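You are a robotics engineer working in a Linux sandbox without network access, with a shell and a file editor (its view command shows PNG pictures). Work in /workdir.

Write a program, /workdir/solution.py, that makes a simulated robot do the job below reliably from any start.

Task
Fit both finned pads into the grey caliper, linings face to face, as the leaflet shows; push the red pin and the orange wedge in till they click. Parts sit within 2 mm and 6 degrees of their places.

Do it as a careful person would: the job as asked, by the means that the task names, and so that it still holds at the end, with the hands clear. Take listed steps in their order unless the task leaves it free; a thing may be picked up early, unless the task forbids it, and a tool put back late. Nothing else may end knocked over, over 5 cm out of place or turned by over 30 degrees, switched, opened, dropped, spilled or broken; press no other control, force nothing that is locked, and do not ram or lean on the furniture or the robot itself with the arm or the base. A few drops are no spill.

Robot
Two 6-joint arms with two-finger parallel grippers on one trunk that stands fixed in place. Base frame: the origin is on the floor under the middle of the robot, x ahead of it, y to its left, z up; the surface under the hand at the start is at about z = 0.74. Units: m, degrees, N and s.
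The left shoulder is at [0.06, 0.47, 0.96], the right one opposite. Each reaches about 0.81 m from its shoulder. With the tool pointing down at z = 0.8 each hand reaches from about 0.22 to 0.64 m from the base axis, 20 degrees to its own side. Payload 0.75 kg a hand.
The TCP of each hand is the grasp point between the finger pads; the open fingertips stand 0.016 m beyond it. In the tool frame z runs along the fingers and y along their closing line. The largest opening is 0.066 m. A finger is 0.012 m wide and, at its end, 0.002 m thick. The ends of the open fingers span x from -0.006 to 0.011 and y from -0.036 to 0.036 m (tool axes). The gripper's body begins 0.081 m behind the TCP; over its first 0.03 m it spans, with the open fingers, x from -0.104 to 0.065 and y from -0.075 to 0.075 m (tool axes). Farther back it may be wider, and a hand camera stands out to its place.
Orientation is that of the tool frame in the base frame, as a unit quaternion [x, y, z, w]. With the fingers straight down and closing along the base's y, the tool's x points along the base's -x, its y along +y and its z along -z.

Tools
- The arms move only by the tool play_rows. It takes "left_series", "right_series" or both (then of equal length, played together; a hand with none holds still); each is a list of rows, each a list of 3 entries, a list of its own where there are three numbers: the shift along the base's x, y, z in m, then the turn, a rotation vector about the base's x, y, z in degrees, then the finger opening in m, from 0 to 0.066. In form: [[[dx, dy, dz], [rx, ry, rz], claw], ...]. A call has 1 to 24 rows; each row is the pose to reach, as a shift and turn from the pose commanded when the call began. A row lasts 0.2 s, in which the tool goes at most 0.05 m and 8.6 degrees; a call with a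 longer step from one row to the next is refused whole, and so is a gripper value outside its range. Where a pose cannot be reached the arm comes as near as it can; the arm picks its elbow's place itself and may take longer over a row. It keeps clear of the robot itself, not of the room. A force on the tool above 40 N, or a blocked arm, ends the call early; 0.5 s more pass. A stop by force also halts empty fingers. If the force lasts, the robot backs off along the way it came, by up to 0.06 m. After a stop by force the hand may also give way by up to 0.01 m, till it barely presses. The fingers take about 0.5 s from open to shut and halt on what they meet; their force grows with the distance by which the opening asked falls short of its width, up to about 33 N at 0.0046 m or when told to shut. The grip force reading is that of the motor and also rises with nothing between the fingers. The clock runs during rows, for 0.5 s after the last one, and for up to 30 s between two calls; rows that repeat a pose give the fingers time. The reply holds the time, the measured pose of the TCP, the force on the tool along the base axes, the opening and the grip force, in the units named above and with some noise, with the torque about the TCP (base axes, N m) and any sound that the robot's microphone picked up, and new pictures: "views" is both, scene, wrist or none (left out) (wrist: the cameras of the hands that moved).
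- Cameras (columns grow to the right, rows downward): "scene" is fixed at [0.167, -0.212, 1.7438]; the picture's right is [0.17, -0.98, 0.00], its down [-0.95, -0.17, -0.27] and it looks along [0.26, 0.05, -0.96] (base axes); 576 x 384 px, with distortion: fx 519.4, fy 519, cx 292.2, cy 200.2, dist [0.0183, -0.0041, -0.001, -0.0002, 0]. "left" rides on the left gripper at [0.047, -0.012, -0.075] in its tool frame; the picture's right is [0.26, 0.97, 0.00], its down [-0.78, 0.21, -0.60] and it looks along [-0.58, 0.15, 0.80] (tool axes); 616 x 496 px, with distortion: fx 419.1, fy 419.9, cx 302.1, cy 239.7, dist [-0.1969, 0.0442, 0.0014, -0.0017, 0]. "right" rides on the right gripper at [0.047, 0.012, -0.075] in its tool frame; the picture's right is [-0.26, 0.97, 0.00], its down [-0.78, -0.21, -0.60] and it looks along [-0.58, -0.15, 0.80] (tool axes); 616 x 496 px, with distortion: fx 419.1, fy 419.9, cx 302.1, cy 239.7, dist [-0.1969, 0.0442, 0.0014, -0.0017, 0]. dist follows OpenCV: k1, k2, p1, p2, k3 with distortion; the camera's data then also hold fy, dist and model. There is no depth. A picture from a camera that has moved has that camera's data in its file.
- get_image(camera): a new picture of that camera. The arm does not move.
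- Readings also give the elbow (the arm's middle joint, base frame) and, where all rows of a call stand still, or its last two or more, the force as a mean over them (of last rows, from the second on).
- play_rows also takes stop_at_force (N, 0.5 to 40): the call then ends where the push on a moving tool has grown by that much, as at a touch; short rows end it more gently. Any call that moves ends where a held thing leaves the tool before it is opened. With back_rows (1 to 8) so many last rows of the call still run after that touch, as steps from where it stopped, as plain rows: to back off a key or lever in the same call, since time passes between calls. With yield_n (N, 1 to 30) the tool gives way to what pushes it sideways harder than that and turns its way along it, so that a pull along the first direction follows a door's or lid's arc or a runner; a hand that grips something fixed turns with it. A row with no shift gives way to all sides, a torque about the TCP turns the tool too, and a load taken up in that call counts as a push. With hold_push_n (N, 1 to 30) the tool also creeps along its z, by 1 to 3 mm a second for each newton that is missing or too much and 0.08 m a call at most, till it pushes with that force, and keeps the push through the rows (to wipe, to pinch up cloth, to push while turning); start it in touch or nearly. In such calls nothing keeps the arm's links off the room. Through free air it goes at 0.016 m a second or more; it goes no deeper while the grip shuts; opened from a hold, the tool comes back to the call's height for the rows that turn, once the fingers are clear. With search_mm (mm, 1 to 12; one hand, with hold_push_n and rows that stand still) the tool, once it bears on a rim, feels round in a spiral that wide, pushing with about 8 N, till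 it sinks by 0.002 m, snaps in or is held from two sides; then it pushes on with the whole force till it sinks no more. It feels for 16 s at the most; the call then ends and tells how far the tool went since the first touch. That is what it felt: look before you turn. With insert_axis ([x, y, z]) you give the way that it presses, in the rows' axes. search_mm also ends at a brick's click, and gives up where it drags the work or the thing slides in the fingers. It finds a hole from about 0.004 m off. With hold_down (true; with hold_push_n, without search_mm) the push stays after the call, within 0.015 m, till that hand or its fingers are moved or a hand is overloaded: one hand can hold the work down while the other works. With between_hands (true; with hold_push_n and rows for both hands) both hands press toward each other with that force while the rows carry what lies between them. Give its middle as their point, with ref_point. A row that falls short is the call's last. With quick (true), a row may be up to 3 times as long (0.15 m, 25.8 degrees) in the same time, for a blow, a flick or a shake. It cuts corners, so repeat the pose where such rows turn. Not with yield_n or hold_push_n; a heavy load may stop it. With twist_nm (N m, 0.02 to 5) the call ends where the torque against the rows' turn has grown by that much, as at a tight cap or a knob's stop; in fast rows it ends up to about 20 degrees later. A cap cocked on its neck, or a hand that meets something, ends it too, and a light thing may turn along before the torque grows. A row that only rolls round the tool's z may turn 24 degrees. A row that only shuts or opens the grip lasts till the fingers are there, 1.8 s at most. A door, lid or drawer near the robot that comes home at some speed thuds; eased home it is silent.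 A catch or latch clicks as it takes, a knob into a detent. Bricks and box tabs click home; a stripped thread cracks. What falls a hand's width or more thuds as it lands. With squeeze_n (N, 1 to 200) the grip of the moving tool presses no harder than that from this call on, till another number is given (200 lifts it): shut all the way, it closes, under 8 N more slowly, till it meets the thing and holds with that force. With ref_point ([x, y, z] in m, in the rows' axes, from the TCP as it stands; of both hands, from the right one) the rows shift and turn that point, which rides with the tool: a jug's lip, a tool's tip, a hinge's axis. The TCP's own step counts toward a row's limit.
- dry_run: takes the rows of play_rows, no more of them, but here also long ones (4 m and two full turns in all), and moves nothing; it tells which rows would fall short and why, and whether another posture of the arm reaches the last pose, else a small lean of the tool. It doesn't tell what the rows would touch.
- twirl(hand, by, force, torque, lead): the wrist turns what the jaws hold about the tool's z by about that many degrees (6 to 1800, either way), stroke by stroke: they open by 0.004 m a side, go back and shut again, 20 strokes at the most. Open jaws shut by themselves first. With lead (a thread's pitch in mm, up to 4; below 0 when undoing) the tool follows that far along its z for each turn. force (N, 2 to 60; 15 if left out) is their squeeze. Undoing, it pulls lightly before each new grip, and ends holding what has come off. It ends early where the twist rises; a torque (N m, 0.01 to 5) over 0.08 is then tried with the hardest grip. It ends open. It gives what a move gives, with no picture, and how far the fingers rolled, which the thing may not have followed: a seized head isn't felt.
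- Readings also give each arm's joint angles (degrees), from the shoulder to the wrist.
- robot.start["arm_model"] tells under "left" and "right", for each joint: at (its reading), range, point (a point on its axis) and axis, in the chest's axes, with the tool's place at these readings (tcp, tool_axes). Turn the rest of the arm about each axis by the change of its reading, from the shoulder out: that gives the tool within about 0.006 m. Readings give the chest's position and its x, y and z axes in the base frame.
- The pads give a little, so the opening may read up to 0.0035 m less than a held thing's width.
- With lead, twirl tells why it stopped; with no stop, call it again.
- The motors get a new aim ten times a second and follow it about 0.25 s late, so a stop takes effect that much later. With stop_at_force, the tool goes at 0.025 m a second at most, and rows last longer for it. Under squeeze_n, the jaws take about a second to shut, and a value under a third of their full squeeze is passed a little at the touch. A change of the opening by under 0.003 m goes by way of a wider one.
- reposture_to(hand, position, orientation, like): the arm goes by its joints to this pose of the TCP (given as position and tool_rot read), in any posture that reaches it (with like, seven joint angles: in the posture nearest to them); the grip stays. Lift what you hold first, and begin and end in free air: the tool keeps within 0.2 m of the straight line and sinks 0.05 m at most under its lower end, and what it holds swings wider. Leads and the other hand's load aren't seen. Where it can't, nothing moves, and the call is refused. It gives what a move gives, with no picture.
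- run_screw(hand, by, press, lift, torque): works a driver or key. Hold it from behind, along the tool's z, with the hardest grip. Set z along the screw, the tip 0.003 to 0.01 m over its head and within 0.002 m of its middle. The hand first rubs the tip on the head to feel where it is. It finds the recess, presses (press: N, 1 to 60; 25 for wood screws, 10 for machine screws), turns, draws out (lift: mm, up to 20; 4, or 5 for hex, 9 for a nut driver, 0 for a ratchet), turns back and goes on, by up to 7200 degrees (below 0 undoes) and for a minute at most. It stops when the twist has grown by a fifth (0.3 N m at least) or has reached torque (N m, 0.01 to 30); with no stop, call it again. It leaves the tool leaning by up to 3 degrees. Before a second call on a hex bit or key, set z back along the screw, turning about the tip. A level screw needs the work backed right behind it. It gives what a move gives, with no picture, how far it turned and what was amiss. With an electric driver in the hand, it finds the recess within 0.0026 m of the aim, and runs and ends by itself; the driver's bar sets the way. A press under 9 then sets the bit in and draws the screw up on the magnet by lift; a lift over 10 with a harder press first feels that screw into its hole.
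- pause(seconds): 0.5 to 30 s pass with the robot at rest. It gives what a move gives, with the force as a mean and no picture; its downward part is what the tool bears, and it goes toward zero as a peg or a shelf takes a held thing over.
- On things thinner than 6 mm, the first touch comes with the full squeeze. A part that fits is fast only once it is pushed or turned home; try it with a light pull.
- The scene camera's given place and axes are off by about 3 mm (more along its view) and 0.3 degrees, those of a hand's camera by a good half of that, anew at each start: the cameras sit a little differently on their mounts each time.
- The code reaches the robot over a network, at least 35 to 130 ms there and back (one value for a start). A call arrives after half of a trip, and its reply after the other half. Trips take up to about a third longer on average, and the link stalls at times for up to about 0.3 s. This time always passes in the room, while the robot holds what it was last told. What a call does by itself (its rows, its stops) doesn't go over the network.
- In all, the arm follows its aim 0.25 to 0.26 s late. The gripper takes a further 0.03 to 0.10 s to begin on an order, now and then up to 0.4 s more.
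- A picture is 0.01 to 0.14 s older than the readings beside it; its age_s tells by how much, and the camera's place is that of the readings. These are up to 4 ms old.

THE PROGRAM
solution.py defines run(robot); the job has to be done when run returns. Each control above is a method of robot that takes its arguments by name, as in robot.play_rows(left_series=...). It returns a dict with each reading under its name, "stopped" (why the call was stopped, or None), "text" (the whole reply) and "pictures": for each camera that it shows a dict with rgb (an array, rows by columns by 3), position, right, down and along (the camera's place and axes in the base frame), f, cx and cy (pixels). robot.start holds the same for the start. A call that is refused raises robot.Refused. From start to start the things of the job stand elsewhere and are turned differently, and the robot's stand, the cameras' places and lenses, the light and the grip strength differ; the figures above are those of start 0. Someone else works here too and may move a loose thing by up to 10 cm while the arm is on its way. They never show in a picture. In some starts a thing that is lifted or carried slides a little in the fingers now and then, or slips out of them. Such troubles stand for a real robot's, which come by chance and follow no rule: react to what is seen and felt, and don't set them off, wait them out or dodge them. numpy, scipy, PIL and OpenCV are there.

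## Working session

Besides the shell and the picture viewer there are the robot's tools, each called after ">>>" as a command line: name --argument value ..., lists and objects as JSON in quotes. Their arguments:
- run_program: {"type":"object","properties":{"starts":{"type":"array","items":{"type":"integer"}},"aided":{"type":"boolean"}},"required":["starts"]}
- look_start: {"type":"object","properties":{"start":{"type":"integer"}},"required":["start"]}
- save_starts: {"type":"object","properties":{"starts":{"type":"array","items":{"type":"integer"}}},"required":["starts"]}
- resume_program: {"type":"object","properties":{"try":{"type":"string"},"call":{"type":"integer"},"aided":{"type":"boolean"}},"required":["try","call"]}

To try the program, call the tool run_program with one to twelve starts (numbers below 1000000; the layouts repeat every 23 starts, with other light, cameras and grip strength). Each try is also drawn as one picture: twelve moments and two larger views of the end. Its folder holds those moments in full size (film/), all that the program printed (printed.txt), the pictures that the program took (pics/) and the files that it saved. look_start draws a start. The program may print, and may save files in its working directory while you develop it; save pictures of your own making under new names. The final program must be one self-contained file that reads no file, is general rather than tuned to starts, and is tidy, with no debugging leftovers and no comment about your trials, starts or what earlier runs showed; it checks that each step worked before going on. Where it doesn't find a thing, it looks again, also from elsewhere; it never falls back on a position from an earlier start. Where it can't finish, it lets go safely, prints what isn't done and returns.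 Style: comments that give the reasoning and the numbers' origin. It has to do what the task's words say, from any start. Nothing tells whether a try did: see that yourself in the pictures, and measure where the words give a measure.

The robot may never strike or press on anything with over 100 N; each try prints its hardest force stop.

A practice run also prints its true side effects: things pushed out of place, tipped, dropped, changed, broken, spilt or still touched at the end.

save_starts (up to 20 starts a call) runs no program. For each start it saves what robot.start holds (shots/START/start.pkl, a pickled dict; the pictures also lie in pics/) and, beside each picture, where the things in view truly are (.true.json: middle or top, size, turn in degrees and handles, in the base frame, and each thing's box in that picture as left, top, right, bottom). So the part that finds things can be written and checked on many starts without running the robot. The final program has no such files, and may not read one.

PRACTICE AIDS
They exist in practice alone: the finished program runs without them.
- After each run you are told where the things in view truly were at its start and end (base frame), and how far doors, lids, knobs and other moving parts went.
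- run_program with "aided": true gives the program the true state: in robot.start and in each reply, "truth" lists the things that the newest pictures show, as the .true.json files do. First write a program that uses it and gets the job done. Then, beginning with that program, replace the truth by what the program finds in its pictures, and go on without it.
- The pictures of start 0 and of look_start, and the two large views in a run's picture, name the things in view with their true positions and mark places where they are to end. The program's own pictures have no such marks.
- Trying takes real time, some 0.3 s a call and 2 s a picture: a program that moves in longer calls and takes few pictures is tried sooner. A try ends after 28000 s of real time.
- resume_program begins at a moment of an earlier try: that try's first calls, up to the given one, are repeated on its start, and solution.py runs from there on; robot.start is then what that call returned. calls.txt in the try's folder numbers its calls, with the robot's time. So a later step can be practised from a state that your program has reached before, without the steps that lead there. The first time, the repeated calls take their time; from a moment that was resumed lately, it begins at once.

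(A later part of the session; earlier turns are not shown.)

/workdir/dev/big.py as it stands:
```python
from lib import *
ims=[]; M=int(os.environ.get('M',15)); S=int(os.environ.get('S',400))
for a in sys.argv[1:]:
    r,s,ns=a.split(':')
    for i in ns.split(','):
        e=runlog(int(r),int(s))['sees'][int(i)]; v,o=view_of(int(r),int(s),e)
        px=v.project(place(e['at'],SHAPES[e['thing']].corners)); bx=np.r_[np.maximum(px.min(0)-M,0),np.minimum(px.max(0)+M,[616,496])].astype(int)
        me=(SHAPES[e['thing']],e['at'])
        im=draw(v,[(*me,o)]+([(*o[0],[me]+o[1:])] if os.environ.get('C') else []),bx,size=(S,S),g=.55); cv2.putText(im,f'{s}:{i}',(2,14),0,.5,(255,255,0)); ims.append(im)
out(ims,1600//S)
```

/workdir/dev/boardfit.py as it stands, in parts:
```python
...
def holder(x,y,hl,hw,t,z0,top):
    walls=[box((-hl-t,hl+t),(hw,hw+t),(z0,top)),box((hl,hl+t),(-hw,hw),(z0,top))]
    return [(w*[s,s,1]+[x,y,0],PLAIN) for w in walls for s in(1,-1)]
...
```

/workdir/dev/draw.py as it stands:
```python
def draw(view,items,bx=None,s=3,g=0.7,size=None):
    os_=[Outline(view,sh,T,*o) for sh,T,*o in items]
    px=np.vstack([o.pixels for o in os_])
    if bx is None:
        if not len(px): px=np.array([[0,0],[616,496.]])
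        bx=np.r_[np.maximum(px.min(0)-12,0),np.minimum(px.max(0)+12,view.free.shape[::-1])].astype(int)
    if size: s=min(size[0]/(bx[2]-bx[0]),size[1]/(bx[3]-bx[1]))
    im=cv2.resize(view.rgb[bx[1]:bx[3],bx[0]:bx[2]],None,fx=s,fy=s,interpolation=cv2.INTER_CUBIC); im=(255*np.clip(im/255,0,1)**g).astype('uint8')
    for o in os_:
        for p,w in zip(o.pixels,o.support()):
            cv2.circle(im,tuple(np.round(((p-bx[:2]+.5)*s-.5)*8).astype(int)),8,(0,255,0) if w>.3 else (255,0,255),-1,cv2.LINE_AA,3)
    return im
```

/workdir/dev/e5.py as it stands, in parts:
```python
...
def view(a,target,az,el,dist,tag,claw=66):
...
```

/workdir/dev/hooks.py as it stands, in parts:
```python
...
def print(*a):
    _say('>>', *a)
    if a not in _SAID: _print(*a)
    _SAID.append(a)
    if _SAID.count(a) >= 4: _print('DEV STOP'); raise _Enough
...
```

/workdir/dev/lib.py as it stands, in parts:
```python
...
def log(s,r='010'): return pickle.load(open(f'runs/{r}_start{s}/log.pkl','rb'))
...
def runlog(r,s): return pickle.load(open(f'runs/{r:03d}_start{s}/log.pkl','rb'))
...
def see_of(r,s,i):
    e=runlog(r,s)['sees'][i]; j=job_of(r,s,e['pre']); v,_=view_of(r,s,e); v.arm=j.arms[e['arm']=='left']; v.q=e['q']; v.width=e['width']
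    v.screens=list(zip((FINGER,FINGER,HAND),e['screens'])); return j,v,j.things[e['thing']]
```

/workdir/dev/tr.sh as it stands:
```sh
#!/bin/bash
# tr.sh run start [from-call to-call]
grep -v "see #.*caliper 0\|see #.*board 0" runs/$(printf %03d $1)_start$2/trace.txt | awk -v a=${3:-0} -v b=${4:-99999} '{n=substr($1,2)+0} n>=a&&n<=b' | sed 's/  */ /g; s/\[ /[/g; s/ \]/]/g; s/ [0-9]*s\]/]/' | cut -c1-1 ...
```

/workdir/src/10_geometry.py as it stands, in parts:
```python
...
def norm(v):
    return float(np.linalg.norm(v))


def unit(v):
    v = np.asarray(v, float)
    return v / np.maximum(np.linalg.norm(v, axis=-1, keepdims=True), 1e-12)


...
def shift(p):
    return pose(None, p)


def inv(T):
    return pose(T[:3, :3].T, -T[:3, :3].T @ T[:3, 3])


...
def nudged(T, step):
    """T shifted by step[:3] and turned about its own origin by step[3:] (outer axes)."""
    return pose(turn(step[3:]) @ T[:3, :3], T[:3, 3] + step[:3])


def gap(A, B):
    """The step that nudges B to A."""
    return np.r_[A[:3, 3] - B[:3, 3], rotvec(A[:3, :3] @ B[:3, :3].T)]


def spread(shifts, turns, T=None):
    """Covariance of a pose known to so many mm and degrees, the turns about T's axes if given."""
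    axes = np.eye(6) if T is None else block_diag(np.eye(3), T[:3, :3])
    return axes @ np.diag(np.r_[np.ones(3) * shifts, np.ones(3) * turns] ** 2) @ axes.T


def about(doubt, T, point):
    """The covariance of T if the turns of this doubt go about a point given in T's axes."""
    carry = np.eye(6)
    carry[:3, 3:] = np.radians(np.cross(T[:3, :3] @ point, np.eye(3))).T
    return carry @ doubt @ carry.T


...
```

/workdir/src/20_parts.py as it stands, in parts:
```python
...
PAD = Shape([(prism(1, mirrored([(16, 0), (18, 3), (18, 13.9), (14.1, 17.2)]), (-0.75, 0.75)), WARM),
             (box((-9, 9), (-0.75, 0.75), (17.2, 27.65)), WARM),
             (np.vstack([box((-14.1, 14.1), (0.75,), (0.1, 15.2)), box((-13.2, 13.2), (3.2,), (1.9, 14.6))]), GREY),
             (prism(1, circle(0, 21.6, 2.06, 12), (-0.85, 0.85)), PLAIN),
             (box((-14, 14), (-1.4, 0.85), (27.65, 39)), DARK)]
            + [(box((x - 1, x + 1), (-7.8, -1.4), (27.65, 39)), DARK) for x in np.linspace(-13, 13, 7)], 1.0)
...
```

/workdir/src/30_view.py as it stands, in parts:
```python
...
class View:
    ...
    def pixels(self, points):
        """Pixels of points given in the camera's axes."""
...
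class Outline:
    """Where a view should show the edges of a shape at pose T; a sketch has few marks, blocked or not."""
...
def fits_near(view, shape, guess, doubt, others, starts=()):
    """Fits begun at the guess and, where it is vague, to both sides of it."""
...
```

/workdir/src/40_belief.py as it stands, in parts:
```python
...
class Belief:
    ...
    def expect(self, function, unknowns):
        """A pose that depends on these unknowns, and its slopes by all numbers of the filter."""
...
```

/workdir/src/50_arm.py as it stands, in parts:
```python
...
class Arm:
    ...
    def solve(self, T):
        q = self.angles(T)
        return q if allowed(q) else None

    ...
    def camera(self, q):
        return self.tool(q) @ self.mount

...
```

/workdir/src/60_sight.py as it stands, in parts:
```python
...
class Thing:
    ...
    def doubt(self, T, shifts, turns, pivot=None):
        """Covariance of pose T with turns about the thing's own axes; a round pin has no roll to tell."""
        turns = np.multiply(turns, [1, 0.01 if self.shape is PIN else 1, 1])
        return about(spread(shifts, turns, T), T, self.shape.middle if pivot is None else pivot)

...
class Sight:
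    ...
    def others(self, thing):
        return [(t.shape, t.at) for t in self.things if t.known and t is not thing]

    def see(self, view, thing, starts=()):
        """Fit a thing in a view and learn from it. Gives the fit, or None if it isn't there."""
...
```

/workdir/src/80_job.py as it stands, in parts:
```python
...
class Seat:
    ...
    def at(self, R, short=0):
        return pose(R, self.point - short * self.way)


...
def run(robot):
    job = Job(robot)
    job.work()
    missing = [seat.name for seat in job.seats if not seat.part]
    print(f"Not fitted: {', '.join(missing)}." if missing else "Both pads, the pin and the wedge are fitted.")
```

```bash
cd /workdir && cat dev/hooks.py | head -80; cat src/50_arm.py; nproc; ls runs | tail -30
```

```text
# ================================================================ development hooks
import pickle as _pk, time as _time
np.set_printoptions(precision=2, suppress=True, linewidth=200)
def _packed(d):
    return dict(d, pictures={n: dict(p, rgb=cv2.imencode('.png', np.asarray(p['rgb'], 'uint8'))[1]) for n, p in (d.get('pictures') or {}).items()})
class _Robot:
    def __init__(s, r):
        s.r = r; s.start = r.start; s.Refused = r.Refused; s.n = 0; s.log = [('start', {}, _packed(r.start))]; s.last = r.start; s.truth = r.start.get('truth')
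    def __getattr__(s, name):
        def f(**k):
            d = getattr(s.r, name)(**k); s.n += 1; s.log.append((name, k, _packed(d))); s.last = d
            if d.get('pictures'): s.truth = d.get('truth')
            extra = [l for l in d['text'].split('\n') if not l.startswith(('stops so', 'stopped', 'right joints', 't:', 'left_', 'right_', 'chest', 'left joints', 'right joints', 'pic')) and l.strip()]
            if extra: _say('!!', extra)
            return d
        return f
View.rgb = property(lambda s: s.smooth)
_R = [None]; _EXTRA = {}; _IMS = []
_TR = []; _print = print; _ECHO = [False]
def _say(*a):
    _TR.append('[%d %.0fs] ' % (_R[0].n, _R[0].last['t']) + ' '.join(map(str, a)))
    if _ECHO[0]: _print(_TR[-1])
_SAID = []
class _Enough(Exception): pass
def print(*a):
    _say('>>', *a)
    if a not in _SAID: _print(*a)
    _SAID.append(a)
    if _SAID.count(a) >= 4: _print('DEV STOP'); raise _Enough
def _draw(view, shape, T, others, label):
    o = Outline(view, shape, T, others); px = view.project(place(T, shape.corners))
    bx = np.r_[np.clip(px.min(0) - 25, 0, [560, 440]), np.clip(px.max(0) + 25, 50, view.free.shape[::-1])].astype(int)
    bx[2:] = np.maximum(bx[2:], bx[:2] + 50)
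    s = min(300 / (bx[2] - bx[0]), 300 / (bx[3] - bx[1]))
    im = cv2.resize(view.rgb[bx[1]:bx[3], bx[0]:bx[2]], None, fx=s, fy=s, interpolation=cv2.INTER_CUBIC); im = (255 * np.clip(im / 255, 0, 1) ** .65).astype('uint8')
    for p, w in zip(o.pixels, o.support()):
        cv2.circle(im, tuple(np.round(((p - bx[:2] + .5) * s - .5) * 8).astype(int)), 6, (0, 255, 0) if w > .3 else (255, 0, 255), -1, cv2.LINE_AA, 3)
    cv2.putText(im, '#%d ' % len(_IMS) + label, (2, 12), 0, .42, (255, 255, 0)); _IMS.append(im)
_SEES = []
def _state(j):
    hs = [None, j.caliper, *j.arms]
    return dict(values=[u.value for u in j.belief.unknowns], doubt=j.belief.doubt.copy(), things=[(t.known, hs.index(t.holder), t.grip and vars(t.grip)) for t in j.things],
                arms=[{k: getattr(a, k) for k in ('q', 'mount', 'width', 'opening')} for a in j.arms])
_travel = Cell.travel
def _travel2(self, arm, goal):
    _EXTRA.setdefault('travels', []).append(dict(n=_R[0].n, pre=_state(self), arm=self.arms.index(arm), goal=goal))
    return _travel(self, arm, goal)
Cell.travel = _travel2
_picture = Arm.picture
def _picture2(self):
    v = _picture(self); v.n = _R[0].n; return v
Arm.picture = _picture2
_see = Sight.see
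def _see2(self, view, thing, *a, **k):
    before = inv(view.arm.camera(view.q)) @ thing.at
    pre = _state(self)
    f = _see(self, view, thing, *a, **k)
    after = inv(view.arm.camera(view.q)) @ thing.at; M = shift(thing.shape.middle)
    _say('  see #%d' % len(_IMS), view.arm.name[0], thing.name, '%.2f n%d' % (f.score, f.count) if f else 'NOT SEEN', gap(view.at @ after @ M, view.at @ before @ M).round(1) if f else '')
    _SEES.append(dict(pre=pre, q=view.q, screens=[T for _, T in view.screens], n=view.n, arm=view.arm.name, thing=self.things.index(thing), cam=view.at, tool=view.arm.tool(view.q), width=view.width, at=thing.at, score=f.score if f else 0, held=thing.holder is view.arm, all=[t.at if t.known else None for t in self.things]))
    _draw(view, thing.shape, thing.at, self.others(thing), '[%d] %s %.2f' % (_R[0].n, thing.name, f.score if f else 0))
    return f
Sight.see = _see2
_follow = Arm.follow
_MOVES = []
def _follow2(self, path, *a, **k):
    q0 = self.q
    try: _follow(self, path, *a, **k)
    finally: _MOVES.append(dict(n=_R[0].n, arm=self.name, q0=q0, goal=path[-1], q=self.q, cmd=self.command, lag=self.lag.copy(), rows=len(path)))
Arm.follow = _follow2
def _wrap(cls, name):
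    old = getattr(cls, name, None)
    if old is None: return
    def new(self, *a, **k):
        _say(name, *[getattr(x, 'name', None) or (x if isinstance(x, (int, float, str)) else '') for x in a]); return old(self, *a, **k)
    setattr(cls, name, new)
for _n in 'survey inspect take lay_down insert slide press measure let_go'.split(): _wrap(Job, _n) if _n != 'let_go' else None
_offset = Job.entered
def _offset2(self, part, seat):
# ---------------------------------------------------------------- the arms
# Links and joint ranges are those of robot.start["arm_model"].

UPPER_ARM, FOREARM, WRIST = np.array([60.0, 0, 300]), 300.0, 199.7
# A few degrees inside the ranges, and clear of the straight elbow (11.3) and straight wrist (0).
JOINTS_LOW = np.array([-100, -60, 27, -130, 12, -171])
JOINTS_HIGH = np.array([100, 66, 160, 130, 122, 171])
STIFFNESS = np.array([140, 265, 227, 78, 37, 10])  # N m a radian: torque readings over the joints' lag
WIDE = 66.0
# The robot cuts a move short where these balls round a hand meet its own body, whose front edge
# lies at this x and z from a shoulder; both are mapped with dry_run.
BALLS = np.array([(3, 23, -2), (3, -23, -2), (0, 30, -47), (0, -30, -47), (0, 54, -86), (0, -54, -86),
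                  (-87, 0, -114), (2, 0, -154), (54, 0, -80)])
RADII = np.array([27, 27, 42, 42, 33, 33, 33, 45, 15]) + 8  # the map is good to 8 mm
BEAM = np.array([110, -131])


class Trouble(Exception):
    """A step did not go as planned."""


class Stopped(Trouble):
    """The robot ended a move early."""


def links(q):
    """The joints' axes, points on them and the tool's pose, all from the shoulder."""
    upper = rz(q[0]) @ ry(q[1])
    fore = upper @ ry(q[2])
    rolled = fore @ rz(q[3])
    hand = rolled @ ry(q[4]) @ rz(q[5])
    elbow = upper @ UPPER_ARM
    wrist = elbow + FOREARM * fore[:, 2]
    axes = np.array([Z, upper[:, 1], upper[:, 1], fore[:, 2], rolled[:, 1], hand[:, 2]])
    return axes, np.array([0 * Z, 0 * Z, elbow, wrist, wrist, wrist]), pose(hand, wrist + WRIST * hand[:, 2])


def forward(q):
    return links(q)[2]


def jacobian(q):
    axes, points, tool = links(q)
    return np.c_[np.radians(np.cross(axes, tool[:3, 3] - points)), axes].T


def backward(T):
    """Joint angles for a tool pose, elbow up; out of reach, the arm points at it."""
    wrist, upper = T[:3, 3] - WRIST * T[:3, 2], norm(UPPER_ARM)
    bend = np.arccos(np.clip((wrist @ wrist - upper ** 2 - FOREARM ** 2) / (2 * upper * FOREARM), -1, 1))
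    lean = np.arctan2(norm(wrist[:2]), wrist[2]) - np.arctan2(FOREARM * np.sin(bend), upper + FOREARM * np.cos(bend))
    crank = np.arctan2(UPPER_ARM[0], UPPER_ARM[2])
    M = (rz(heading(wrist)) @ ry(np.degrees(lean + bend))).T @ T[:3, :3]
    return np.r_[heading(wrist), np.degrees([lean - crank, bend + crank, np.arctan2(M[1, 2], M[0, 2]),
                                             np.arccos(np.clip(M[2, 2], -1, 1)), np.arctan2(M[2, 1], -M[2, 0])])]


def dead_band(q):
    """Middle and half width of the range of command less angle in which each joint sticks.

    Fitted to resting readings; both grow with the lever on which the hand's weight acts."""
    axes, points, tool = links(q)
    lever = np.cross(place(tool, [0, 0, -100]) - points, axes)[:, 2] / 100
    return (np.array([0, 0.3, -0.38, 0, 0, 0]) - lever * [0, 0.354, 0, 0.57, 0.36, 0],
            np.array([0.12, 0.19, 0.36, 0.11, 0.16, 0.15]) + np.abs(lever) * [0, 0.185, 0, 0, 0, 0])


def yielding(q, force):
    """By how much the commands must lead the joints for the tool to push with this force."""
    return np.degrees(np.degrees(force @ jacobian(q)[:3]) / 1000 / STIFFNESS)


def allowed(q, grace=0.01):
    """Whether a posture lies within the joints' ranges and off the beam across the robot's front."""
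    if np.abs(q - np.clip(q, JOINTS_LOW, JOINTS_HIGH)).max() > grace:
        return False
    beyond = np.maximum(place(forward(q), BALLS)[:, ::2] - BEAM, 0)
    return np.all(np.hypot(*beyond.T) > RADII - grace)


def hands_clear(A, B):
    """Whether the robot lets its two hands stand at these poses."""
    return np.all(np.linalg.norm(place(A, BALLS)[:, None] - place(B, BALLS), axis=2) > RADII[:, None] + RADII - 16)


def between(q, goal, mm, degrees):
    """Postures from q (left out) to the goal, with the tool's steps no longer than this."""
    tools = [forward(q + (goal - q) * t) for t in np.linspace(0, 1, 7)]
    steps = np.array([gap(a, b) for a, b in zip(tools, tools[1:])]).reshape(-1, 2, 3)
    count = int(6 * (np.linalg.norm(steps, axis=2) / [mm, degrees]).max()) + 1
    return [q + (goal - q) * (k + 1) / count for k in range(count)]


def hand_bodies(T, opening):
    fingers = [(FINGER, T @ np.diag([1, side, 1, 1]) @ shift([0, opening / 2, 0])) for side in (1, -1)]
    return fingers + [(HAND, T)]


class Arm:
    """An arm whose true pose is reckoned from its readings and whose friction is allowed for."""

    def __init__(self, robot, name, belief, sounds):
        self.robot, self.name, self.belief, self.sounds = robot, name, belief, sounds
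        self.side = 1 if name == "left" else -1
        self.shoulder = np.array([60.0, 470 * self.side, 960])
        # The tool lies off its reading as if each joint, the wrist's above all, had a false
        # zero and the shoulder stood a little elsewhere; the slack takes up the small rest.
        self.base = belief.add(shift(self.shoulder), spread((5, 4, 1.5), 0.2))
        self.zeros = belief.add(np.zeros(6), spread((0.5, 0.25, 0.3), (2.5, 2, 2.5)))
        self.slack = belief.add(pose(), spread(0.25, 0.08))
        self.unknowns = [self.base, self.zeros, self.slack]
        self.mount = pose(rz(90 - 14.87 * self.side) @ rx(-36.7) @ ry(-0.07 * self.side), [47, -12.3 * self.side, -75.4])
        self.opening, self.squeeze = WIDE, 200
        self.lag = np.zeros((2, 6))  # what the dead band's lower and upper edge have proved to be off
        self.failed = []  # postures at which a step went wrong
        self.other = None
        self._read(robot.start)
        self.command = self.last_seen = self.q
        # High over its own side of the bench, out of the other arm's way.
        self.parked = self.nearest(pose(ry(180), [300, 340 * self.side, 1030]))

    def _read(self, reply):
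        q = np.array(reply[self.name + "_joint angles"])[[0, 1, 3, 4, 5, 6]]
        q *= [-self.side, 1, 1, -self.side, 1, -self.side]
        read = pose(Rotation.from_quat(reply[self.name + "_tool_rot"]).as_matrix(),
                    1000 * np.array(reply[self.name + "_position"]) - self.shoulder)
        # Angles and pose are both rounded; together they tell more than either.
        rows = np.vstack([jacobian(q), 1.5 * np.eye(6)])
        self.q = q + np.linalg.lstsq(rows, np.r_[gap(read, forward(q)), np.zeros(6)], rcond=None)[0]
        self.width = 1000 * reply[self.name + "_width"]

    def _note(self, reply):
        self._read(reply)
        self.other._read(reply)
        for heard in re.findall("heard:.*", reply["text"]):
            self.sounds += re.findall("click|snap|pop", heard)

    def tool(self, q):
        return self.base.value @ forward(q + self.zeros.value) @ self.slack.value

    @property
    def at(self):
        return self.tool(self.q)

    @property
    def bodies(self):
        return hand_bodies(self.at, self.width)

    def angles(self, T):
        """The readings at which the tool truly is at T."""
        return backward(inv(self.base.value) @ T @ inv(self.slack.value)) - self.zeros.value

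    def nearest(self, T):
        return np.clip(self.angles(T), JOINTS_LOW, JOINTS_HIGH)

    def solve(self, T):
        q = self.angles(T)
        return q if allowed(q) else None

    def strain(self, q):
        """How awkward a posture is: near a straight elbow or wrist, the end of a joint or an earlier failure."""
        low, high = np.array([-90, -50, 58, -115, 25, -160]), np.array([90, 60, 150, 115, 108, 160])
        failures = sum(max(2 - norm(q - failed) / 8, 0) for failed in self.failed)
        return norm((q - np.clip(q, low, high)) / 10) ** 2 + failures

    def cost(self, T):
        q = self.solve(T)
        return np.inf if q is None else self.strain(q)

    def _play(self, commands, **options):
        """Send joint commands as rows of at most 50 mm and 8.6 degrees, under half a turn to a call."""
        commands = [c for a, b in zip([self.command] + commands, commands) for c in between(a, b, 45, 8)]
        while commands:
            batch, commands = commands[:21], commands[21:]
            steps = [gap(forward(c), forward(self.command)) for c in batch]
            rows = [[(s[:3] / 1000).tolist(), s[3:].tolist(), self.opening / 1000] for s in steps]
            try:
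                reply = self.robot.play_rows(**{self.name + "_series": rows}, squeeze_n=self.squeeze, **options)
            except self.robot.Refused as refusal:
                raise Trouble(f"a move of the {self.name} arm was refused: {refusal}")
            self._note(reply)
            self.command = batch[-1]
            if reply["stopped"] or "out of reach" in reply["text"]:
                self.assign(self._aim(self.q, 0))
                raise Stopped(str(reply["stopped"] or f"the {self.name} arm fell short").split(";")[0])
        return reply

    def assign(self, command):
        """Rows count from a command that no reading shows; a move to a given pose makes it known."""
        T = shift(self.shoulder) @ forward(command)
        try:
            reply = self.robot.reposture_to(hand=self.name, position=(T[:3, 3] / 1000).tolist(),
                                            orientation=Rotation.from_matrix(T[:3, :3]).as_quat().tolist())
            self._note(reply)
            self.command = self.q if reply["stopped"] else command
        except self.robot.Refused:
            self.command = self.q  # off by no more than the lag, which the next moves correct

    def _aim(self, q, way):
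        """The command that takes each joint to q going this way (-1..1); 0 holds it at rest."""
        middle, half = dead_band(q)
        return q + middle + way * half + (self.lag[0] * (1 - way) + self.lag[1] * (1 + way)) / 2

    def follow(self, path, force=None):
        """Go through these postures, pushing with a force; with none, what is missed corrects the lag."""
        before = self.q
        least = 0.1 / np.maximum(np.linalg.norm(jacobian(before)[:3], axis=0), 1)
        needed = np.abs(np.array(path) - before).max(0) > least
        path = [np.where(needed, q, before) for q in path]
        ways = np.sign(np.diff([before] + path, axis=0))
        # Crossing the dead bands first makes the joints set off together.
        taut = ways[0] * np.maximum(1 - 0.25 / dead_band(before)[1], 0)
        steps = [(before, taut)] * 2 + [*zip(path, ways), (path[-1], ways[-1])]
        self._play([self._aim(q, way) + (0 if force is None else yielding(q, force)) for q, way in steps])
        miss = (path[-1] - self.q) * needed
        if force is None:
            self.lag += np.clip(miss, -0.5, 0.5) * [0.3 - 0.06 * ways[-1], 0.3 + 0.06 * ways[-1]]

    def line(self, T, pace, solve):
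        """Postures along the straight way to T, so many mm apart."""
        step = gap(T, self.at)
        count = int(max(norm(step[:3]), 2 * norm(step[3:])) / pace) + 1
        return [solve(nudged(self.at, step * (k + 1) / count)) for k in range(count)]

    def glide(self, T, pace=6, force=None):
        """Go straight to T; such corrections may use up most of the margins that plans keep."""
        path = self.line(T, pace, self.angles)
        if not all(allowed(q, 3) for q in path):
            raise Trouble(f"the {self.name} arm does not reach {T[:3, 3].round()}")
        self.follow(path, force)

    def settle(self, T, within=0.8):
        """Go to T and correct until the readings agree; each move lands about 0.5 mm astray."""
        for _ in range(7):
            miss = gap(T, self.at)
            if norm(miss[:3] / within) < 1 and norm(miss[3:]) < 1:
                break
            self.glide(T, min(norm(miss) / 2.5, 6))

    def rest(self, rows=1, **options):
        """Hold still with the commands in the middle of the dead bands, where nothing creeps."""
        return self._play([self._aim(self.q, 0)] * rows, **options)

    def grip(self, opening, squeeze=200):
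        self.opening, self.squeeze = opening, squeeze
        self.rest(3)

    def camera(self, q):
        return self.tool(q) @ self.mount

    def picture(self):
        view = View(self.rest(views="wrist")["pictures"][self.name])
        view.arm, view.q, view.width = self, self.q, self.width
        view.screens = self.other.bodies
        return view

    def take_up(self, view):
        """Make a view ready for the filter; the farther the arm has gone, the newer its slack."""
        view.at = self.camera(view.q)
        view.block(finger_solids(view.width), self.tool(view.q), 4)
        moved = min(np.abs(view.q - self.last_seen).max() / 20, 1)
        self.belief.loosen(self.slack, spread(0.13, 0.035) * moved)
        self.last_seen = view.q
        return view

    def find_mount(self, views):
        """The camera sits a few mm off its nominal place; the open fingers in its pictures tell how."""
        fingers = Shape([(place(inv(self.mount), points), tone) for points, tone in finger_solids(WIDE)[:2]], 1.0)
        steps = []
        for view in views:
            view.at = pose()
            fits = fits_near(view, fingers, pose(), spread(2.5, 0.15), [])
            steps.append(gap(max(fits, key=lambda fit: fit.merit).at, pose()))
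        self.mount = self.mount @ inv(nudged(pose(), np.median(steps, axis=0)))


2
025_start74
025_start75
025_start77
025_start80
025_start83
025_start84
026_start16
026_start22
026_start3
026_start9
027_start1
028_start1
028_start2
028_start20
028_start32
028_start40
028_start7
028_start77
028_start80
029_start103
029_start105
029_start108
029_start109
029_start111
029_start113
029_start114
030_start125
030_start131
030_start137
030_start160
```

```bash
cd /workdir && cat > dev/maha.py <<'EOF'
# score and Mahalanobis step of accepted fits of parts
from lib import *
def one(a):
    r,s=a; o=[]; L=runlog(r,s)
    for i,e in enumerate(L['sees']):
        if e['thing']<4 or not e['score']: continue
        j,v,t=see_of(r,s,i); M=shift(t.shape.middle)
        arm=v.arm; v.at=arm.camera(v.q); unknowns=list(dict.fromkeys(arm.unknowns+t.unknowns))
        got={}
        def learn(function,unknowns,fit,floor):
            expected,slopes=j.belief.expect(function,unknowns)
            sight=t.middle-v.at[:3,3]; across=np.eye(3)-np.outer(unit(sight),unit(sight)); blur=.006
            sizes = block_diag(np.outer(sight, sight) * blur ** 2, across * np.degrees(2 * blur - 0.004) ** 2)
            fl=about(spread(0.1, np.degrees(0.15 / t.shape.size)) + sizes, expected, t.shape.middle)
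            D=slopes@j.belief.doubt@slopes.T+fl; st=gap(fit.at,expected)
            got.update(m=np.sqrt(st@np.linalg.solve(D,st)),g=gap(fit.at@M,expected@M))
        j.belief.learn=learn
        f=j.see(v,t)
        if f: o.append((r,s,i,t.name,'cal' if t.holder is j.caliper else 'own' if t.holder is arm else 'other' if t.holder else 'free',f.score,got['m'],got['g']))
    return o
if __name__=='__main__':
    import multiprocessing as mp
    R=sum(mp.Pool(2).map(one,[(int(a),int(d.split('start')[1])) for a in sys.argv[1:] for d in glob.glob(f'runs/{int(a):03d}_*') if os.path.exists(d+'/log.pkl')]),[])
    pickle.dump(R,open('dev/maha.pkl','wb'))
    for name in ('pad','pin','wedge'):
        for h in ('free','own','other','cal'):
            a=np.array([(x[5],x[6]) for x in R if x[3]==name and x[4]==h])
            if len(a): print(name,h,len(a),'score',np.percentile(a[:,0],[0,5,50]),'maha',np.percentile(a[:,1],[50,90,98,100]))
    for x in R:
        if x[5]<.3 and x[6]>3 or x[5]<.36 and x[6]>7: print(*x[:5],'%.2f %.1f'%x[5:7],x[7].round(1))
    print('faint',np.sort([x[6] for x in R if x[5]<.3]).round(1))
EOF
cd /workdir && time PYTHONPATH=dev python3 dev/maha.py 29 30
```

```text
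Traceback (most recent call last):
  File "/workdir/dev/maha.py", line 2, in <module>
    from lib import *
  File "/workdir/dev/lib.py", line 3, in <module>
    for f in sorted(glob.glob('src/*.py')): exec(compile(open(f).read(),f,'exec'))
                                            ~~~~^^^^^^^^^^^^^^^^^^^^^^^^^^^^^^^^^^
  File "src/10_geometry.py", line 7, in <module>
    import cv2
ModuleNotFoundError: No module named 'cv2'

real	0m0.172s
user	0m0.075s
sys	0m0.013s
```

```bash
cd /workdir && time python3 dev/maha.py 29 30
```

```text
pad free 185 score [0.31 0.4  0.51] maha [1.07 2.57 4.19 5.3 ]
pad own 105 score [0.31 0.42 0.54] maha [ 0.73  2.43  6.94 11.59]
pad other 102 score [0.21 0.26 0.52] maha [1.46 2.36 4.86 6.16]
pad cal 45 score [0.22 0.25 0.44] maha [ 1.66  4.4  12.26 17.19]
pin free 52 score [0.41 0.44 0.53] maha [1.37 2.33 3.59 7.17]
pin own 30 score [0.43 0.44 0.53] maha [0.99 1.99 2.76 2.97]
pin other 30 score [0.42 0.44 0.57] maha [0.96 1.79 2.34 2.66]
pin cal 30 score [0.25 0.28 0.44] maha [1.76 6.   7.32 7.38]
wedge free 53 score [0.31 0.33 0.45] maha [1.19 2.43 3.35 3.39]
wedge own 30 score [0.4  0.41 0.46] maha [1.39 2.14 4.67 4.69]
wedge other 30 score [0.38 0.4  0.47] maha [ 2.4   6.92  8.92 10.09]
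wedge cal 20 score [0.43 0.44 0.5 ] maha [1.95 2.91 3.15 3.17]
29 105 92 pin cal 0.32 7.4 [-0.9 -0.7  2.2  4.8 -0.4  1.5]
29 108 56 pad own 0.31 11.6 [ -0.5  -4.9  -0.2 -13.7   1.7  -0.6]
30 125 45 pad other 0.26 3.9 [ 0.8 -0.8 -0.7  0.5 -0.1 -0.5]
30 125 54 pad other 0.24 3.4 [-2.5  1.3 -2.1  1.9 10.6  6.9]
30 125 58 pad other 0.26 6.2 [ 0.6 -0.7  1.3 -0.5 -2.2 -1.8]
30 125 60 pad other 0.21 5.1 [ 1.1 -0.8  0.2 -1.4 -1.8 -4.1]
30 125 71 pad cal 0.24 4.8 [0.2 1.  0.  8.2 0.3 2.5]
30 137 103 pad cal 0.22 11.6 [  0.6  -3.3  -3.4 -13.8  12.9  -2.9]
30 137 104 pad cal 0.29 17.2 [ 0.   1.6  3.7  4.6 -9.5  2.8]
faint [ 0.8  1.   1.   1.1  1.5  1.7  2.   2.6  3.4  3.9  4.8  5.1  6.2 11.6 17.2]
real	1m54.992s
user	3m15.858s
sys	0m1.228s
```

```bash
cd /workdir && M=60 S=330 python3 dev/big.py 30:125:45,54,58,60,71,72 && bash dev/tr.sh 30 125 | sed -n 1,140p | cut -c1-150 | awk 'NR>45' | head -75
```

```text
[109] push [0.7 -0.1 -9.7] 0N miss [-1.1 0.4 3.9] F [-13.2, -8.0, 7.4] w 26.7 q2 94
[110] see #60 l pad 0.21 n203 [0.2 -0.6 0.6 -0.8 -0.8 -1.8]
[110] entered False nose [-0.3 -0.3 24.5] tail [-0.9 0. 24.5]
[111] push [-0. 0. 3.5] 0N miss [-0. 0.9 -0.5] F [1.4, 0.7, -7.9] w 26.7 q2 94
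[112] push [-0. -0.9 3.5] 0N miss [-0.4 0.9 -1.8] F [1.3, 1.6, -7.9] w 26.7 q2 94
[113] push [0.4 -0.8 3.5] 3N miss [0.7 0.4 2.9] F [11.3, 5.1, -7.0] w 26.7 q2 94
[114] entered False nose [0.5 0.5 35.7] tail [-0.1 0.5 35.7]
[115] see #62 l pad 0.29 n208 [0.3 0.3 -0.2 0.4 -1.3 -0.7]
[117] see #64 r pad 0.64 n266 [-0.2 -0. 0.1 -0.1 -0.2 0.6]
[118] see #66 l pad 0.23 n212 [0. -0.2 0.1 0. -0.1 -0.1]
[120] push [0.3 -0.4 -9.4] 0N miss [0.3 -0. 0.5] F [2.9, 1.3, 3.9] w 26.7 q2 91
[121] see #68 l pad 0.22 n189 [0.1 -0.1 0.2 0.7 -0.1 0.1]
[121] entered True nose [0.3 0.1 20.6] tail [0.2 -0.3 20.6]
[122] push [-0.2 0.3 -3.5] 0N miss [0.8 0.3 1.1] F [-10.9, -4.3, 4.8] w 26.7 q2 90
[123] push [-0.8 -0.3 -3.5] 0N miss [-0. 0.2 0.1] F [-2.4, -2.0, 4.4] w 26.7 q2 91
[124] push [0. -0.2 -3.5] 0N miss [-0.3 -0. 0.] F [-2.5, -0.9, 4.4] w 26.7 q2 91
[125] push [0.3 0. -3.5] 0N miss [0.4 0.4 2.8] F [-7.8, -2.5, 5.6] w 26.7 q2 91
[126] push [-0.4 -0.4 -3.5] 3N miss [-0.6 0. -2.1] F [5.2, 2.4, 5.3] w 26.7 q2 91
[129] entered True nose [0. 0. 4.9] tail [-0. 0. 4.9]
[129] measure pad first pad
[136] see #71 l pad 0.24 n271 [-0. 0.7 0.1 6.9 0.2 2.3]
[136] see #72 r pad 0.46 n254 [-0.1 0.1 0.4 -0.8 -0.1 -1.]
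[136] entered True nose [-0.2 2.8 0.8] tail [-0.2 -1.4 0.5]
[136] inspect pad
[142] see #77 l pad 0.55 n339 [-0.3 0.1 -0.4 -0.6 -0.4 -0.1]
[142] see #78 r pad 0.40 n333 [0.1 -0.1 0.5 0.4 0.4 0.]
[142] plan second pad [475. -55. 743.] left w28 lean 106 skew 8 relay 5s
[142] take pad left 
[145] see #80 l pad 0.51 n299 [0.2 1. -0.1 -0.7 -0.1 -0.]
[147] see #82 l pad 0.43 n303 [-0.1 0. -0.1 0.2 0.2 -0.1]
[151] lay_down left 
[152] see #84 l pad 0.31 n245 [0.8 -0.7 0.8 1.4 3.5 0.7]
[156] push [-1. 0.8 -6.6] 0N miss [-0.2 -0.7 0.2] F [7.4, -6.2, 6.6] w 27.0 q2 66
[158] entered True nose [-0.2 2.8 0.7] tail [-0.1 -1.4 0.5]
[158] inspect pad
[162] see #85 l pad 0.49 n305 [-0.6 0.8 -0.4 0.8 -1.6 -0.5]
[162] see #86 l pad 0.34 n333 [-0.2 -0.5 1. -0.9 1.3 0.2]
[162] plan second pad [310. -1. 742.] right w28 lean 60 skew -0 0s
[162] take pad right 
[165] see #87 r pad 0.47 n339 [1.2 0.6 0.2 0.3 0.6 -0.2]
[167] see #88 r pad 0.51 n335 [0. -0.1 0. 0. 0.1 0.]
[174] insert right second pad
[175] see #89 r pad 0.62 n269 [0.6 -0.1 0.8 0.3 0.1 -0.2]
[178] see #91 r pad 0.53 n269 [0. -0.1 0.1 0.1 -0.1 -0.1]
[180] see #93 l pad 0.44 n357 [0.1 -0.1 0.3 -0.4 0. 0.]
[182] see #95 r pad 0.51 n268 [-0. -0. 0. 0.4 -0. -0.1]
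[183] see #97 l pad 0.37 n362 [-0. -0. 0. -0.6 -0. 0.]
[185] push [0.1 -0.2 -9.1] 0N miss [1.7 0.7 4.3] F [-12.6, -6.3, 7.7] w 26.7 q2 88
[186] see #99 l pad 0.40 n346 [0.1 -0.9 -0.1 -1.6 -0.2 -0.2]
[186] entered False nose [2. -0.4 24.4] tail [1.7 0.4 24.4]
[187] push [-0. 0. 3.5] 0N miss [1.2 0.6 0.3] F [3.8, 2.1, -8.7] w 26.7 q2 88
[188] push [-1.2 -0.5 3.5] 0N miss [1.4 -0. 0.] F [15.8, 7.7, -7.8] w 26.7 q2 88
[189] push [-1.4 0.1 3.5] 0N miss [1.4 -0.8 -0.4] F [12.8, 4.7, -7.5] w 26.7 q2 88
[190] entered False nose [3.9 -2.5 34.5] tail [3.7 -1.5 34.5]
[191] see #101 l pad 0.38 n359 [-0.1 0.1 0.7 -0. 0.2 0.2]
[193] see #103 r pad 0.54 n268 [0. 0.3 -0.2 1.1 0.2 -0.]
[194] see #105 l pad 0.38 n368 [-0.1 0.1 -0.2 -0.6 -0.1 0.]
[197] push [-0.7 0. -9.2] 0N miss [-0.2 0.1 -1.1] F [-0.5, -1.4, 4.2] w 26.7 q2 89
[198] see #107 l pad 0.39 n314 [0.1 0.3 -0.1 -0.1 -0.3 -0.2]
[198] entered True nose [-0.1 0.2 18.6] tail [-0.4 0.5 18.6]
[199] push [0.4 -0.5 -3.5] 0N miss [-0.3 0.1 -0.1] F [-13.5, -3.1, 4.5] w 26.7 q2 89
[200] push [0.3 -0.1 -2.] 0N miss [-0.2 -0.1 -0.9] F [-12.6, -3.1, 4.2] w 26.7 q2 89
[203] entered True nose [-0.2 2.8 0.7] tail [-0.2 -1.4 0.5]
[203] entered True nose [0. 0. 12.] tail [-0. 0. 12.]
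[203] measure pad second pad
[208] see #110 l pad 0.39 n263 [0.2 0.4 -1.3 -0.7 -0.5 0.3]
[208] see #111 l pad 0.34 n259 [-0.3 0.1 -0.1 -0.4 0. -0.2]
[208] entered True nose [0.1 0.1 0.7] tail [-0.2 0.8 0.7]
[208] inspect pin
[213] see #114 r pin 0.48 n140 [-0.1 -0.4 -0. -0.8 -0.1 0.5]
[213] see #115 r pin 0.54 n114 [0.2 0.2 0.2 0.3 0. -0.1]
[213] plan pin [310. -184. 766.] right w8 lean 45 skew 0 1s
[213] take pin right 
[215] see #117 r pin 0.60 n88 [0.3 -0.1 -0. 0.1 0. -0.1]
[217] see #119 r pin 0.49 n81 [-0.1 0.1 -0.1 0.1 -0. -0.1]
```

View /workdir/v/a.png

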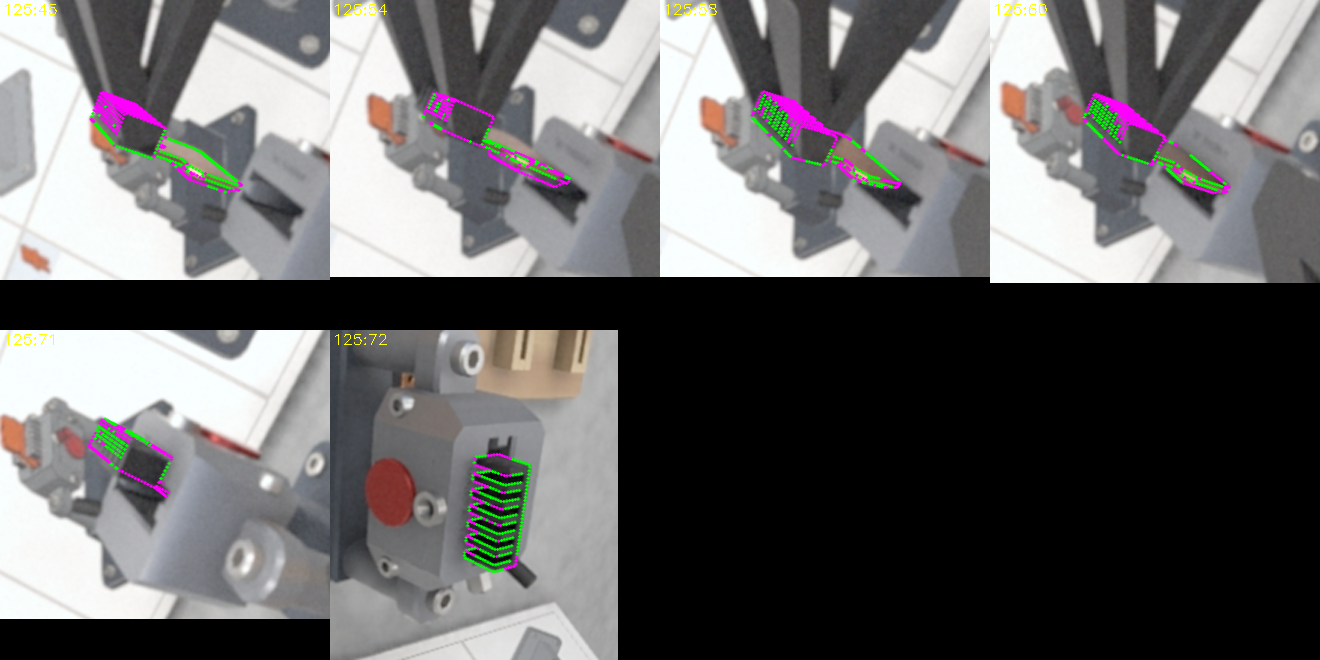

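```bash
cd /workdir && sed -n 100,235p src/10_geometry.py
```

```text
    carry[:3, 3:] = np.radians(np.cross(T[:3, :3] @ point, np.eye(3))).T
    return carry @ doubt @ carry.T


def box(xs, ys, zs):
    return np.array(list(itertools.product(xs, ys, zs)), float)


def prism(axis, outline, ends):
    """An outline in the two other axes (in x, y, z order), drawn out along an axis."""
    return np.vstack([np.insert(np.asarray(outline, float), axis, e, axis=1) for e in ends])


def circle(a, b, radius, corners=16):
    t = (np.arange(corners) + 0.5) * 2 * np.pi / corners
    return np.c_[a + radius * np.cos(t), b + radius * np.sin(t)]


def rounded(half_a, half_b, radius):
    t = np.radians([0, 22.5, 45, 67.5, 90])
    arc = np.c_[half_a - radius + radius * np.cos(t), half_b - radius + radius * np.sin(t)]
    return np.vstack([arc * s for s in ([1, 1], [1, -1], [-1, 1], [-1, -1])])


def mirrored(points, axis=0):
    points = np.asarray(points, float)
    twin = points.copy()
    twin[:, axis] *= -1
    return np.vstack([points, twin])


# How a solid stands out from whatever lies behind it. GREY says no more than that it isn't warm.
PLAIN, DARK, BRIGHT, WARM, GREY = range(5)


class Shape:
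    """A rigid thing as convex solids, each (corner points, tone), with marks along their edges."""

    def __init__(self, solids, spacing):
        self.corners = np.vstack([points for points, _ in solids])
        hulls = [ConvexHull(points) for points, _ in solids]
        faces = [h.equations[np.unique(h.equations.round(3), axis=0, return_index=True)[1]]
                 for h in hulls]
        self.faces = np.vstack(faces).astype(np.float32)
        self.first_face = np.cumsum([0] + [len(f) for f in faces[:-1]])
        self.low, self.high = self.corners.min(0), self.corners.max(0)
        self.middle, self.size = (self.low + self.high) / 2, float((self.high - self.low).max())
        self.radius = float(np.linalg.norm(self.corners - self.middle, axis=1).max())
        self._mark_edges(hulls, [tone for _, tone in solids], spacing)
        self._mark_faces(hulls, [tone for _, tone in solids], 2 * spacing)
        self.probes = np.vstack([self.corners, self.points])

    def _mark_edges(self, hulls, tones, spacing):
        marks, offset, run = [], 0, 0.0
        for number, (hull, tone) in enumerate(zip(hulls, tones)):
            for f, (triangle, others) in enumerate(zip(hull.simplices, hull.neighbors)):
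                for k, g in enumerate(others):
                    n1, n2 = hull.equations[f, :3], hull.equations[g, :3]
                    if g < f or n1 @ n2 > 0.999:
                        continue
                    a, b = np.delete(triangle, k) + offset
                    run += norm(self.corners[a] - self.corners[b]) / spacing
                    count, run = int(run), run % 1
                    marks += [(a, b, (i + 0.5) / count, number, tone, *n1, *n2) for i in range(count)]
            offset += len(hull.points)
        marks = np.array(marks)
        a, b = self.corners[marks[:, 0].astype(int)], self.corners[marks[:, 1].astype(int)]
        points, n1, n2 = a + (b - a) * marks[:, 2:3], marks[:, 5:8], marks[:, 8:11]
        # An edge shows nothing where it is buried, or where one of its faces runs on flush.
        keep = self.distance(points + 0.05 * unit(n1 + n2)) > 0
        for n, other in ((n1, n2), (n2, n1)):
            beyond = points + 0.3 * unit(other - n * np.sum(n * other, 1, keepdims=True))
            keep &= (self.distance(beyond - 0.03 * n) > 0) | (self.distance(beyond + 0.03 * n) < 0)
        self.marks = marks[keep]
        self.points, self.along = points[keep], unit(b - a)[keep]
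        self.n1, self.n2, self.tone = n1[keep], n2[keep], marks[keep, 4].astype(int)
        # The way into the slit that an edge borders, if any, as between two fins.
        self.slit = sum(n * (self.distance(self.points + 3 * n - 0.3 * other) < 0)[:, None] * (self.tone == DARK)[:, None]
                        for n, other in ((self.n1, self.n2), (self.n2, self.n1)))
        self.sharp = (np.sum(self.n1 * self.n2, 1) < np.cos(np.radians(35))) & (self.tone != DARK) | self.slit.any(1)

    def _mark_faces(self, hulls, tones, spacing):
        spots, dice = [], np.random.default_rng(0)
        for hull, tone in zip(hulls, tones):
            for triangle, face in zip(hull.points[hull.simplices], hull.equations):
                count = int(norm(np.cross(*(triangle[1:] - triangle[0]))) / 2 / spacing ** 2 + dice.random())
                spots += [(*(mix @ triangle + 0.15 * face[:3]), *face[:3], tone)
                          for mix in dice.dirichlet([1, 1, 1], count)]
        spots = np.array(spots)
        spots = spots[self.distance(spots[:, :3]) > 0.1]
        self.spots, self.spot_normal, self.spot_tone = spots[:, :3], spots[:, 3:6], spots[:, 6].astype(int)

    def _heights(self, points):
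        return np.asarray(points, np.float32) @ self.faces[:, :3].T + self.faces[:, 3]

    def distance(self, points):
        """How far points lie outside at least; below zero inside."""
        return np.maximum.reduceat(self._heights(points), self.first_face, axis=1).min(1)

    def hides(self, points, eye):
        """Which points the shape hides from the eye; those on its own skin count as outside."""
        aside = np.linalg.norm(np.cross(self.middle - eye, unit(points - eye)), axis=1)
        if not np.any(aside < self.radius):
            return np.zeros(len(points), bool)
        start, end = self._heights(points) + 0.04, self._heights(eye) + 0.04
        fall = start - end
        fall[fall == 0] = 1e-9
        cut = start / fall
        enter = np.maximum.reduceat(np.where(fall > 0, cut, 0), self.first_face, axis=1)
        leave = np.minimum.reduceat(np.where(fall < 0, cut, 1), self.first_face, axis=1)
        return (np.maximum(enter, 0) < np.minimum(leave, 1)).any(1)

    def edges_seen(self, eye, most):
        """Up to so many marks that the eye sees, and which of them lie on a solid's outline."""
        sight = eye - self.points
        front1, front2 = np.sum(self.n1 * sight, 1) > 0, np.sum(self.n2 * sight, 1) > 0
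        index = np.flatnonzero((front1 != front2) | (front1 & front2 & self.sharp))
        index = index[::len(index) // most + 1]
        index = index[~self.hides(self.points[index], eye)]
        return index, (front1 != front2)[index]


def apart(a, A, b, B, enough):
    """How far the shapes a and b lie apart at the poses A and B, counted up to enough."""
    to_b = inv(B) @ A
    middle = place(to_b, a.middle)
    if norm(middle - np.clip(middle, b.low, b.high)) > a.radius + enough:
        return enough
    for one, other, T in ((a, b, to_b), (b, a, inv(to_b))):
        points = place(T, one.probes)
        points = points[np.all((points > other.low - enough) & (points < other.high + enough), 1)]
        if len(points):
            enough = min(enough, float(other.distance(points).min()))
    return enough
```

```bash
cd /workdir && cat > dev/crowd.py <<'EOF'
# true and false scores with and without a discount for crowded marks
from lib import *
from scipy.spatial import cKDTree
MODE=[0]
_init=Outline.__init__
def init(self,view,shape,T,others=(),sketch=False):
    _init(self,view,shape,T,others,sketch)
    if MODE[0] and not sketch and len(self.index) and shape is PAD:
        d=self.pixels[:,None]-self.pixels; scale=view.K[0,0]/norm(self.points.mean(0)-view.at[:3,3])
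        a=np.sum(d*self.across[:,None],2); b=np.sum(d*self.run[:,None],2)
        par=np.abs(self.run@self.run.T)>.9
        crowd=((np.maximum(1-np.abs(a)/MODE[0],0)*np.maximum(1-np.abs(b)/scale,0))*par)@self.weight
        self.weight=self.weight/np.maximum(crowd,1)**MODE[1]
Outline.__init__=init
VAR=[(0,1),(3,1),(3,2),(4,1.5)]
def one(a):
    r,s=a; o=[]; L=runlog(r,s); rng=np.random.default_rng(s)
    for i,e in enumerate(L['sees']):
        if e['thing'] not in (4,5) or not e['score'] or (e['score']>.42 and i%4): continue
        d=rng.normal(size=3); d[2]=0; d=unit(d)*rng.uniform(14,30); rot=rng.normal(size=3)*12
        row=[]
        for var in VAR:
            MODE[:]=var
            for false in (0,1):
                j,v,t=see_of(r,s,i); M=shift(t.shape.middle); j.FAINT=j.SURE=.3; j.belief.learn=lambda *a:0
                if false:
                    T=nudged(t.at@M,np.r_[v.at[:3,:3]@d,rot])@inv(M); t.unknown.value=inv(t.holder.at)@T if t.holder else T
                    fs=fits_near(v,PAD,t.at,t.doubt(t.at,2,5),j.others(t)); row.append(max([f.score for f in fs],default=0))
                else:
                    fs=fits_near(v,PAD,e['at'],t.doubt(e['at'],.5,1),j.others(t)); row.append(max([f.score for f in fs],default=0))
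        o.append((r,s,i,'cal' if t.holder is j.caliper else 'own' if t.holder is v.arm else 'other' if t.holder else 'free',row))
    return o
if __name__=='__main__':
    import multiprocessing as mp
    R=sum(mp.Pool(2).map(one,[(int(a),int(d.split('start')[1])) for a in sys.argv[1:] for d in glob.glob(f'runs/{int(a):03d}_*') if os.path.exists(d+'/log.pkl')]),[])
    for h in ('free','own','other','cal'):
        a=np.array([x[4] for x in R if x[3]==h])
        for k,var in enumerate(VAR): print(h,len(a),var,'true',np.percentile(a[:,2*k],[0,5,15,50]),'false',np.percentile(a[:,2*k+1],[50,85,95,100]))
    for x in R:
        if x[4][0]<.29: print(x[:4],np.array(x[4][::2]))
EOF
time python3 dev/crowd.py 29 30
```

```text
free 56 (0, 1) true [0.3  0.35 0.39 0.47] false [0.02 0.06 0.09 0.12]
free 56 (3, 1) true [0.29 0.35 0.4  0.47] false [0.02 0.06 0.09 0.12]
free 56 (3, 2) true [0.28 0.35 0.39 0.46] false [0.01 0.04 0.09 0.12]
free 56 (4, 1.5) true [0.29 0.35 0.4  0.47] false [0.02 0.05 0.09 0.13]
own 40 (0, 1) true [0.28 0.39 0.42 0.52] false [0.04 0.08 0.11 0.18]
own 40 (3, 1) true [0.3  0.38 0.42 0.51] false [0.04 0.07 0.1  0.21]
own 40 (3, 2) true [0.3  0.38 0.43 0.5 ] false [0.04 0.07 0.09 0.16]
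own 40 (4, 1.5) true [0.3  0.39 0.43 0.51] false [0.04 0.07 0.09 0.22]
other 35 (0, 1) true [0.21 0.22 0.26 0.43] false [0.02 0.11 0.14 0.16]
other 35 (3, 1) true [0.22 0.23 0.27 0.42] false [0.02 0.07 0.13 0.15]
other 35 (3, 2) true [0.22 0.24 0.27 0.41] false [0.02 0.08 0.12 0.14]
other 35 (4, 1.5) true [0.21 0.23 0.26 0.41] false [0.02 0.07 0.1  0.13]
cal 31 (0, 1) true [0.16 0.2  0.28 0.4 ] false [0.05 0.13 0.18 0.36]
cal 31 (3, 1) true [0.14 0.18 0.29 0.4 ] false [0.05 0.13 0.16 0.36]
cal 31 (3, 2) true [0.11 0.17 0.29 0.4 ] false [0.04 0.13 0.19 0.36]
cal 31 (4, 1.5) true [0.12 0.17 0.29 0.39] false [0.04 0.13 0.2  0.36]
(29, 103, 36, 'cal') [0.29 0.28 0.28 0.27]
(30, 160, 98, 'cal') [0.21 0.25 0.25 0.24]
(30, 131, 51, 'cal') [0.28 0.32 0.33 0.31]
(30, 125, 45, 'other') [0.26 0.27 0.28 0.28]
(30, 125, 49, 'other') [0.24 0.25 0.25 0.25]
(30, 125, 54, 'other') [0.24 0.23 0.23 0.23]
(30, 125, 58, 'other') [0.26 0.27 0.27 0.25]
(30, 125, 60, 'other') [0.21 0.22 0.22 0.21]
(30, 125, 66, 'other') [0.22 0.24 0.24 0.23]
(30, 125, 68, 'other') [0.21 0.23 0.24 0.23]
(30, 125, 71, 'cal') [0.24 0.2  0.18 0.18]
(30, 125, 84, 'own') [0.28 0.3  0.3  0.3 ]
(30, 137, 103, 'cal') [0.19 0.14 0.11 0.12]
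(30, 137, 104, 'cal') [0.16 0.17 0.17 0.17]
real	4m23.543s
user	6m44.718s
sys	0m1.184s
```

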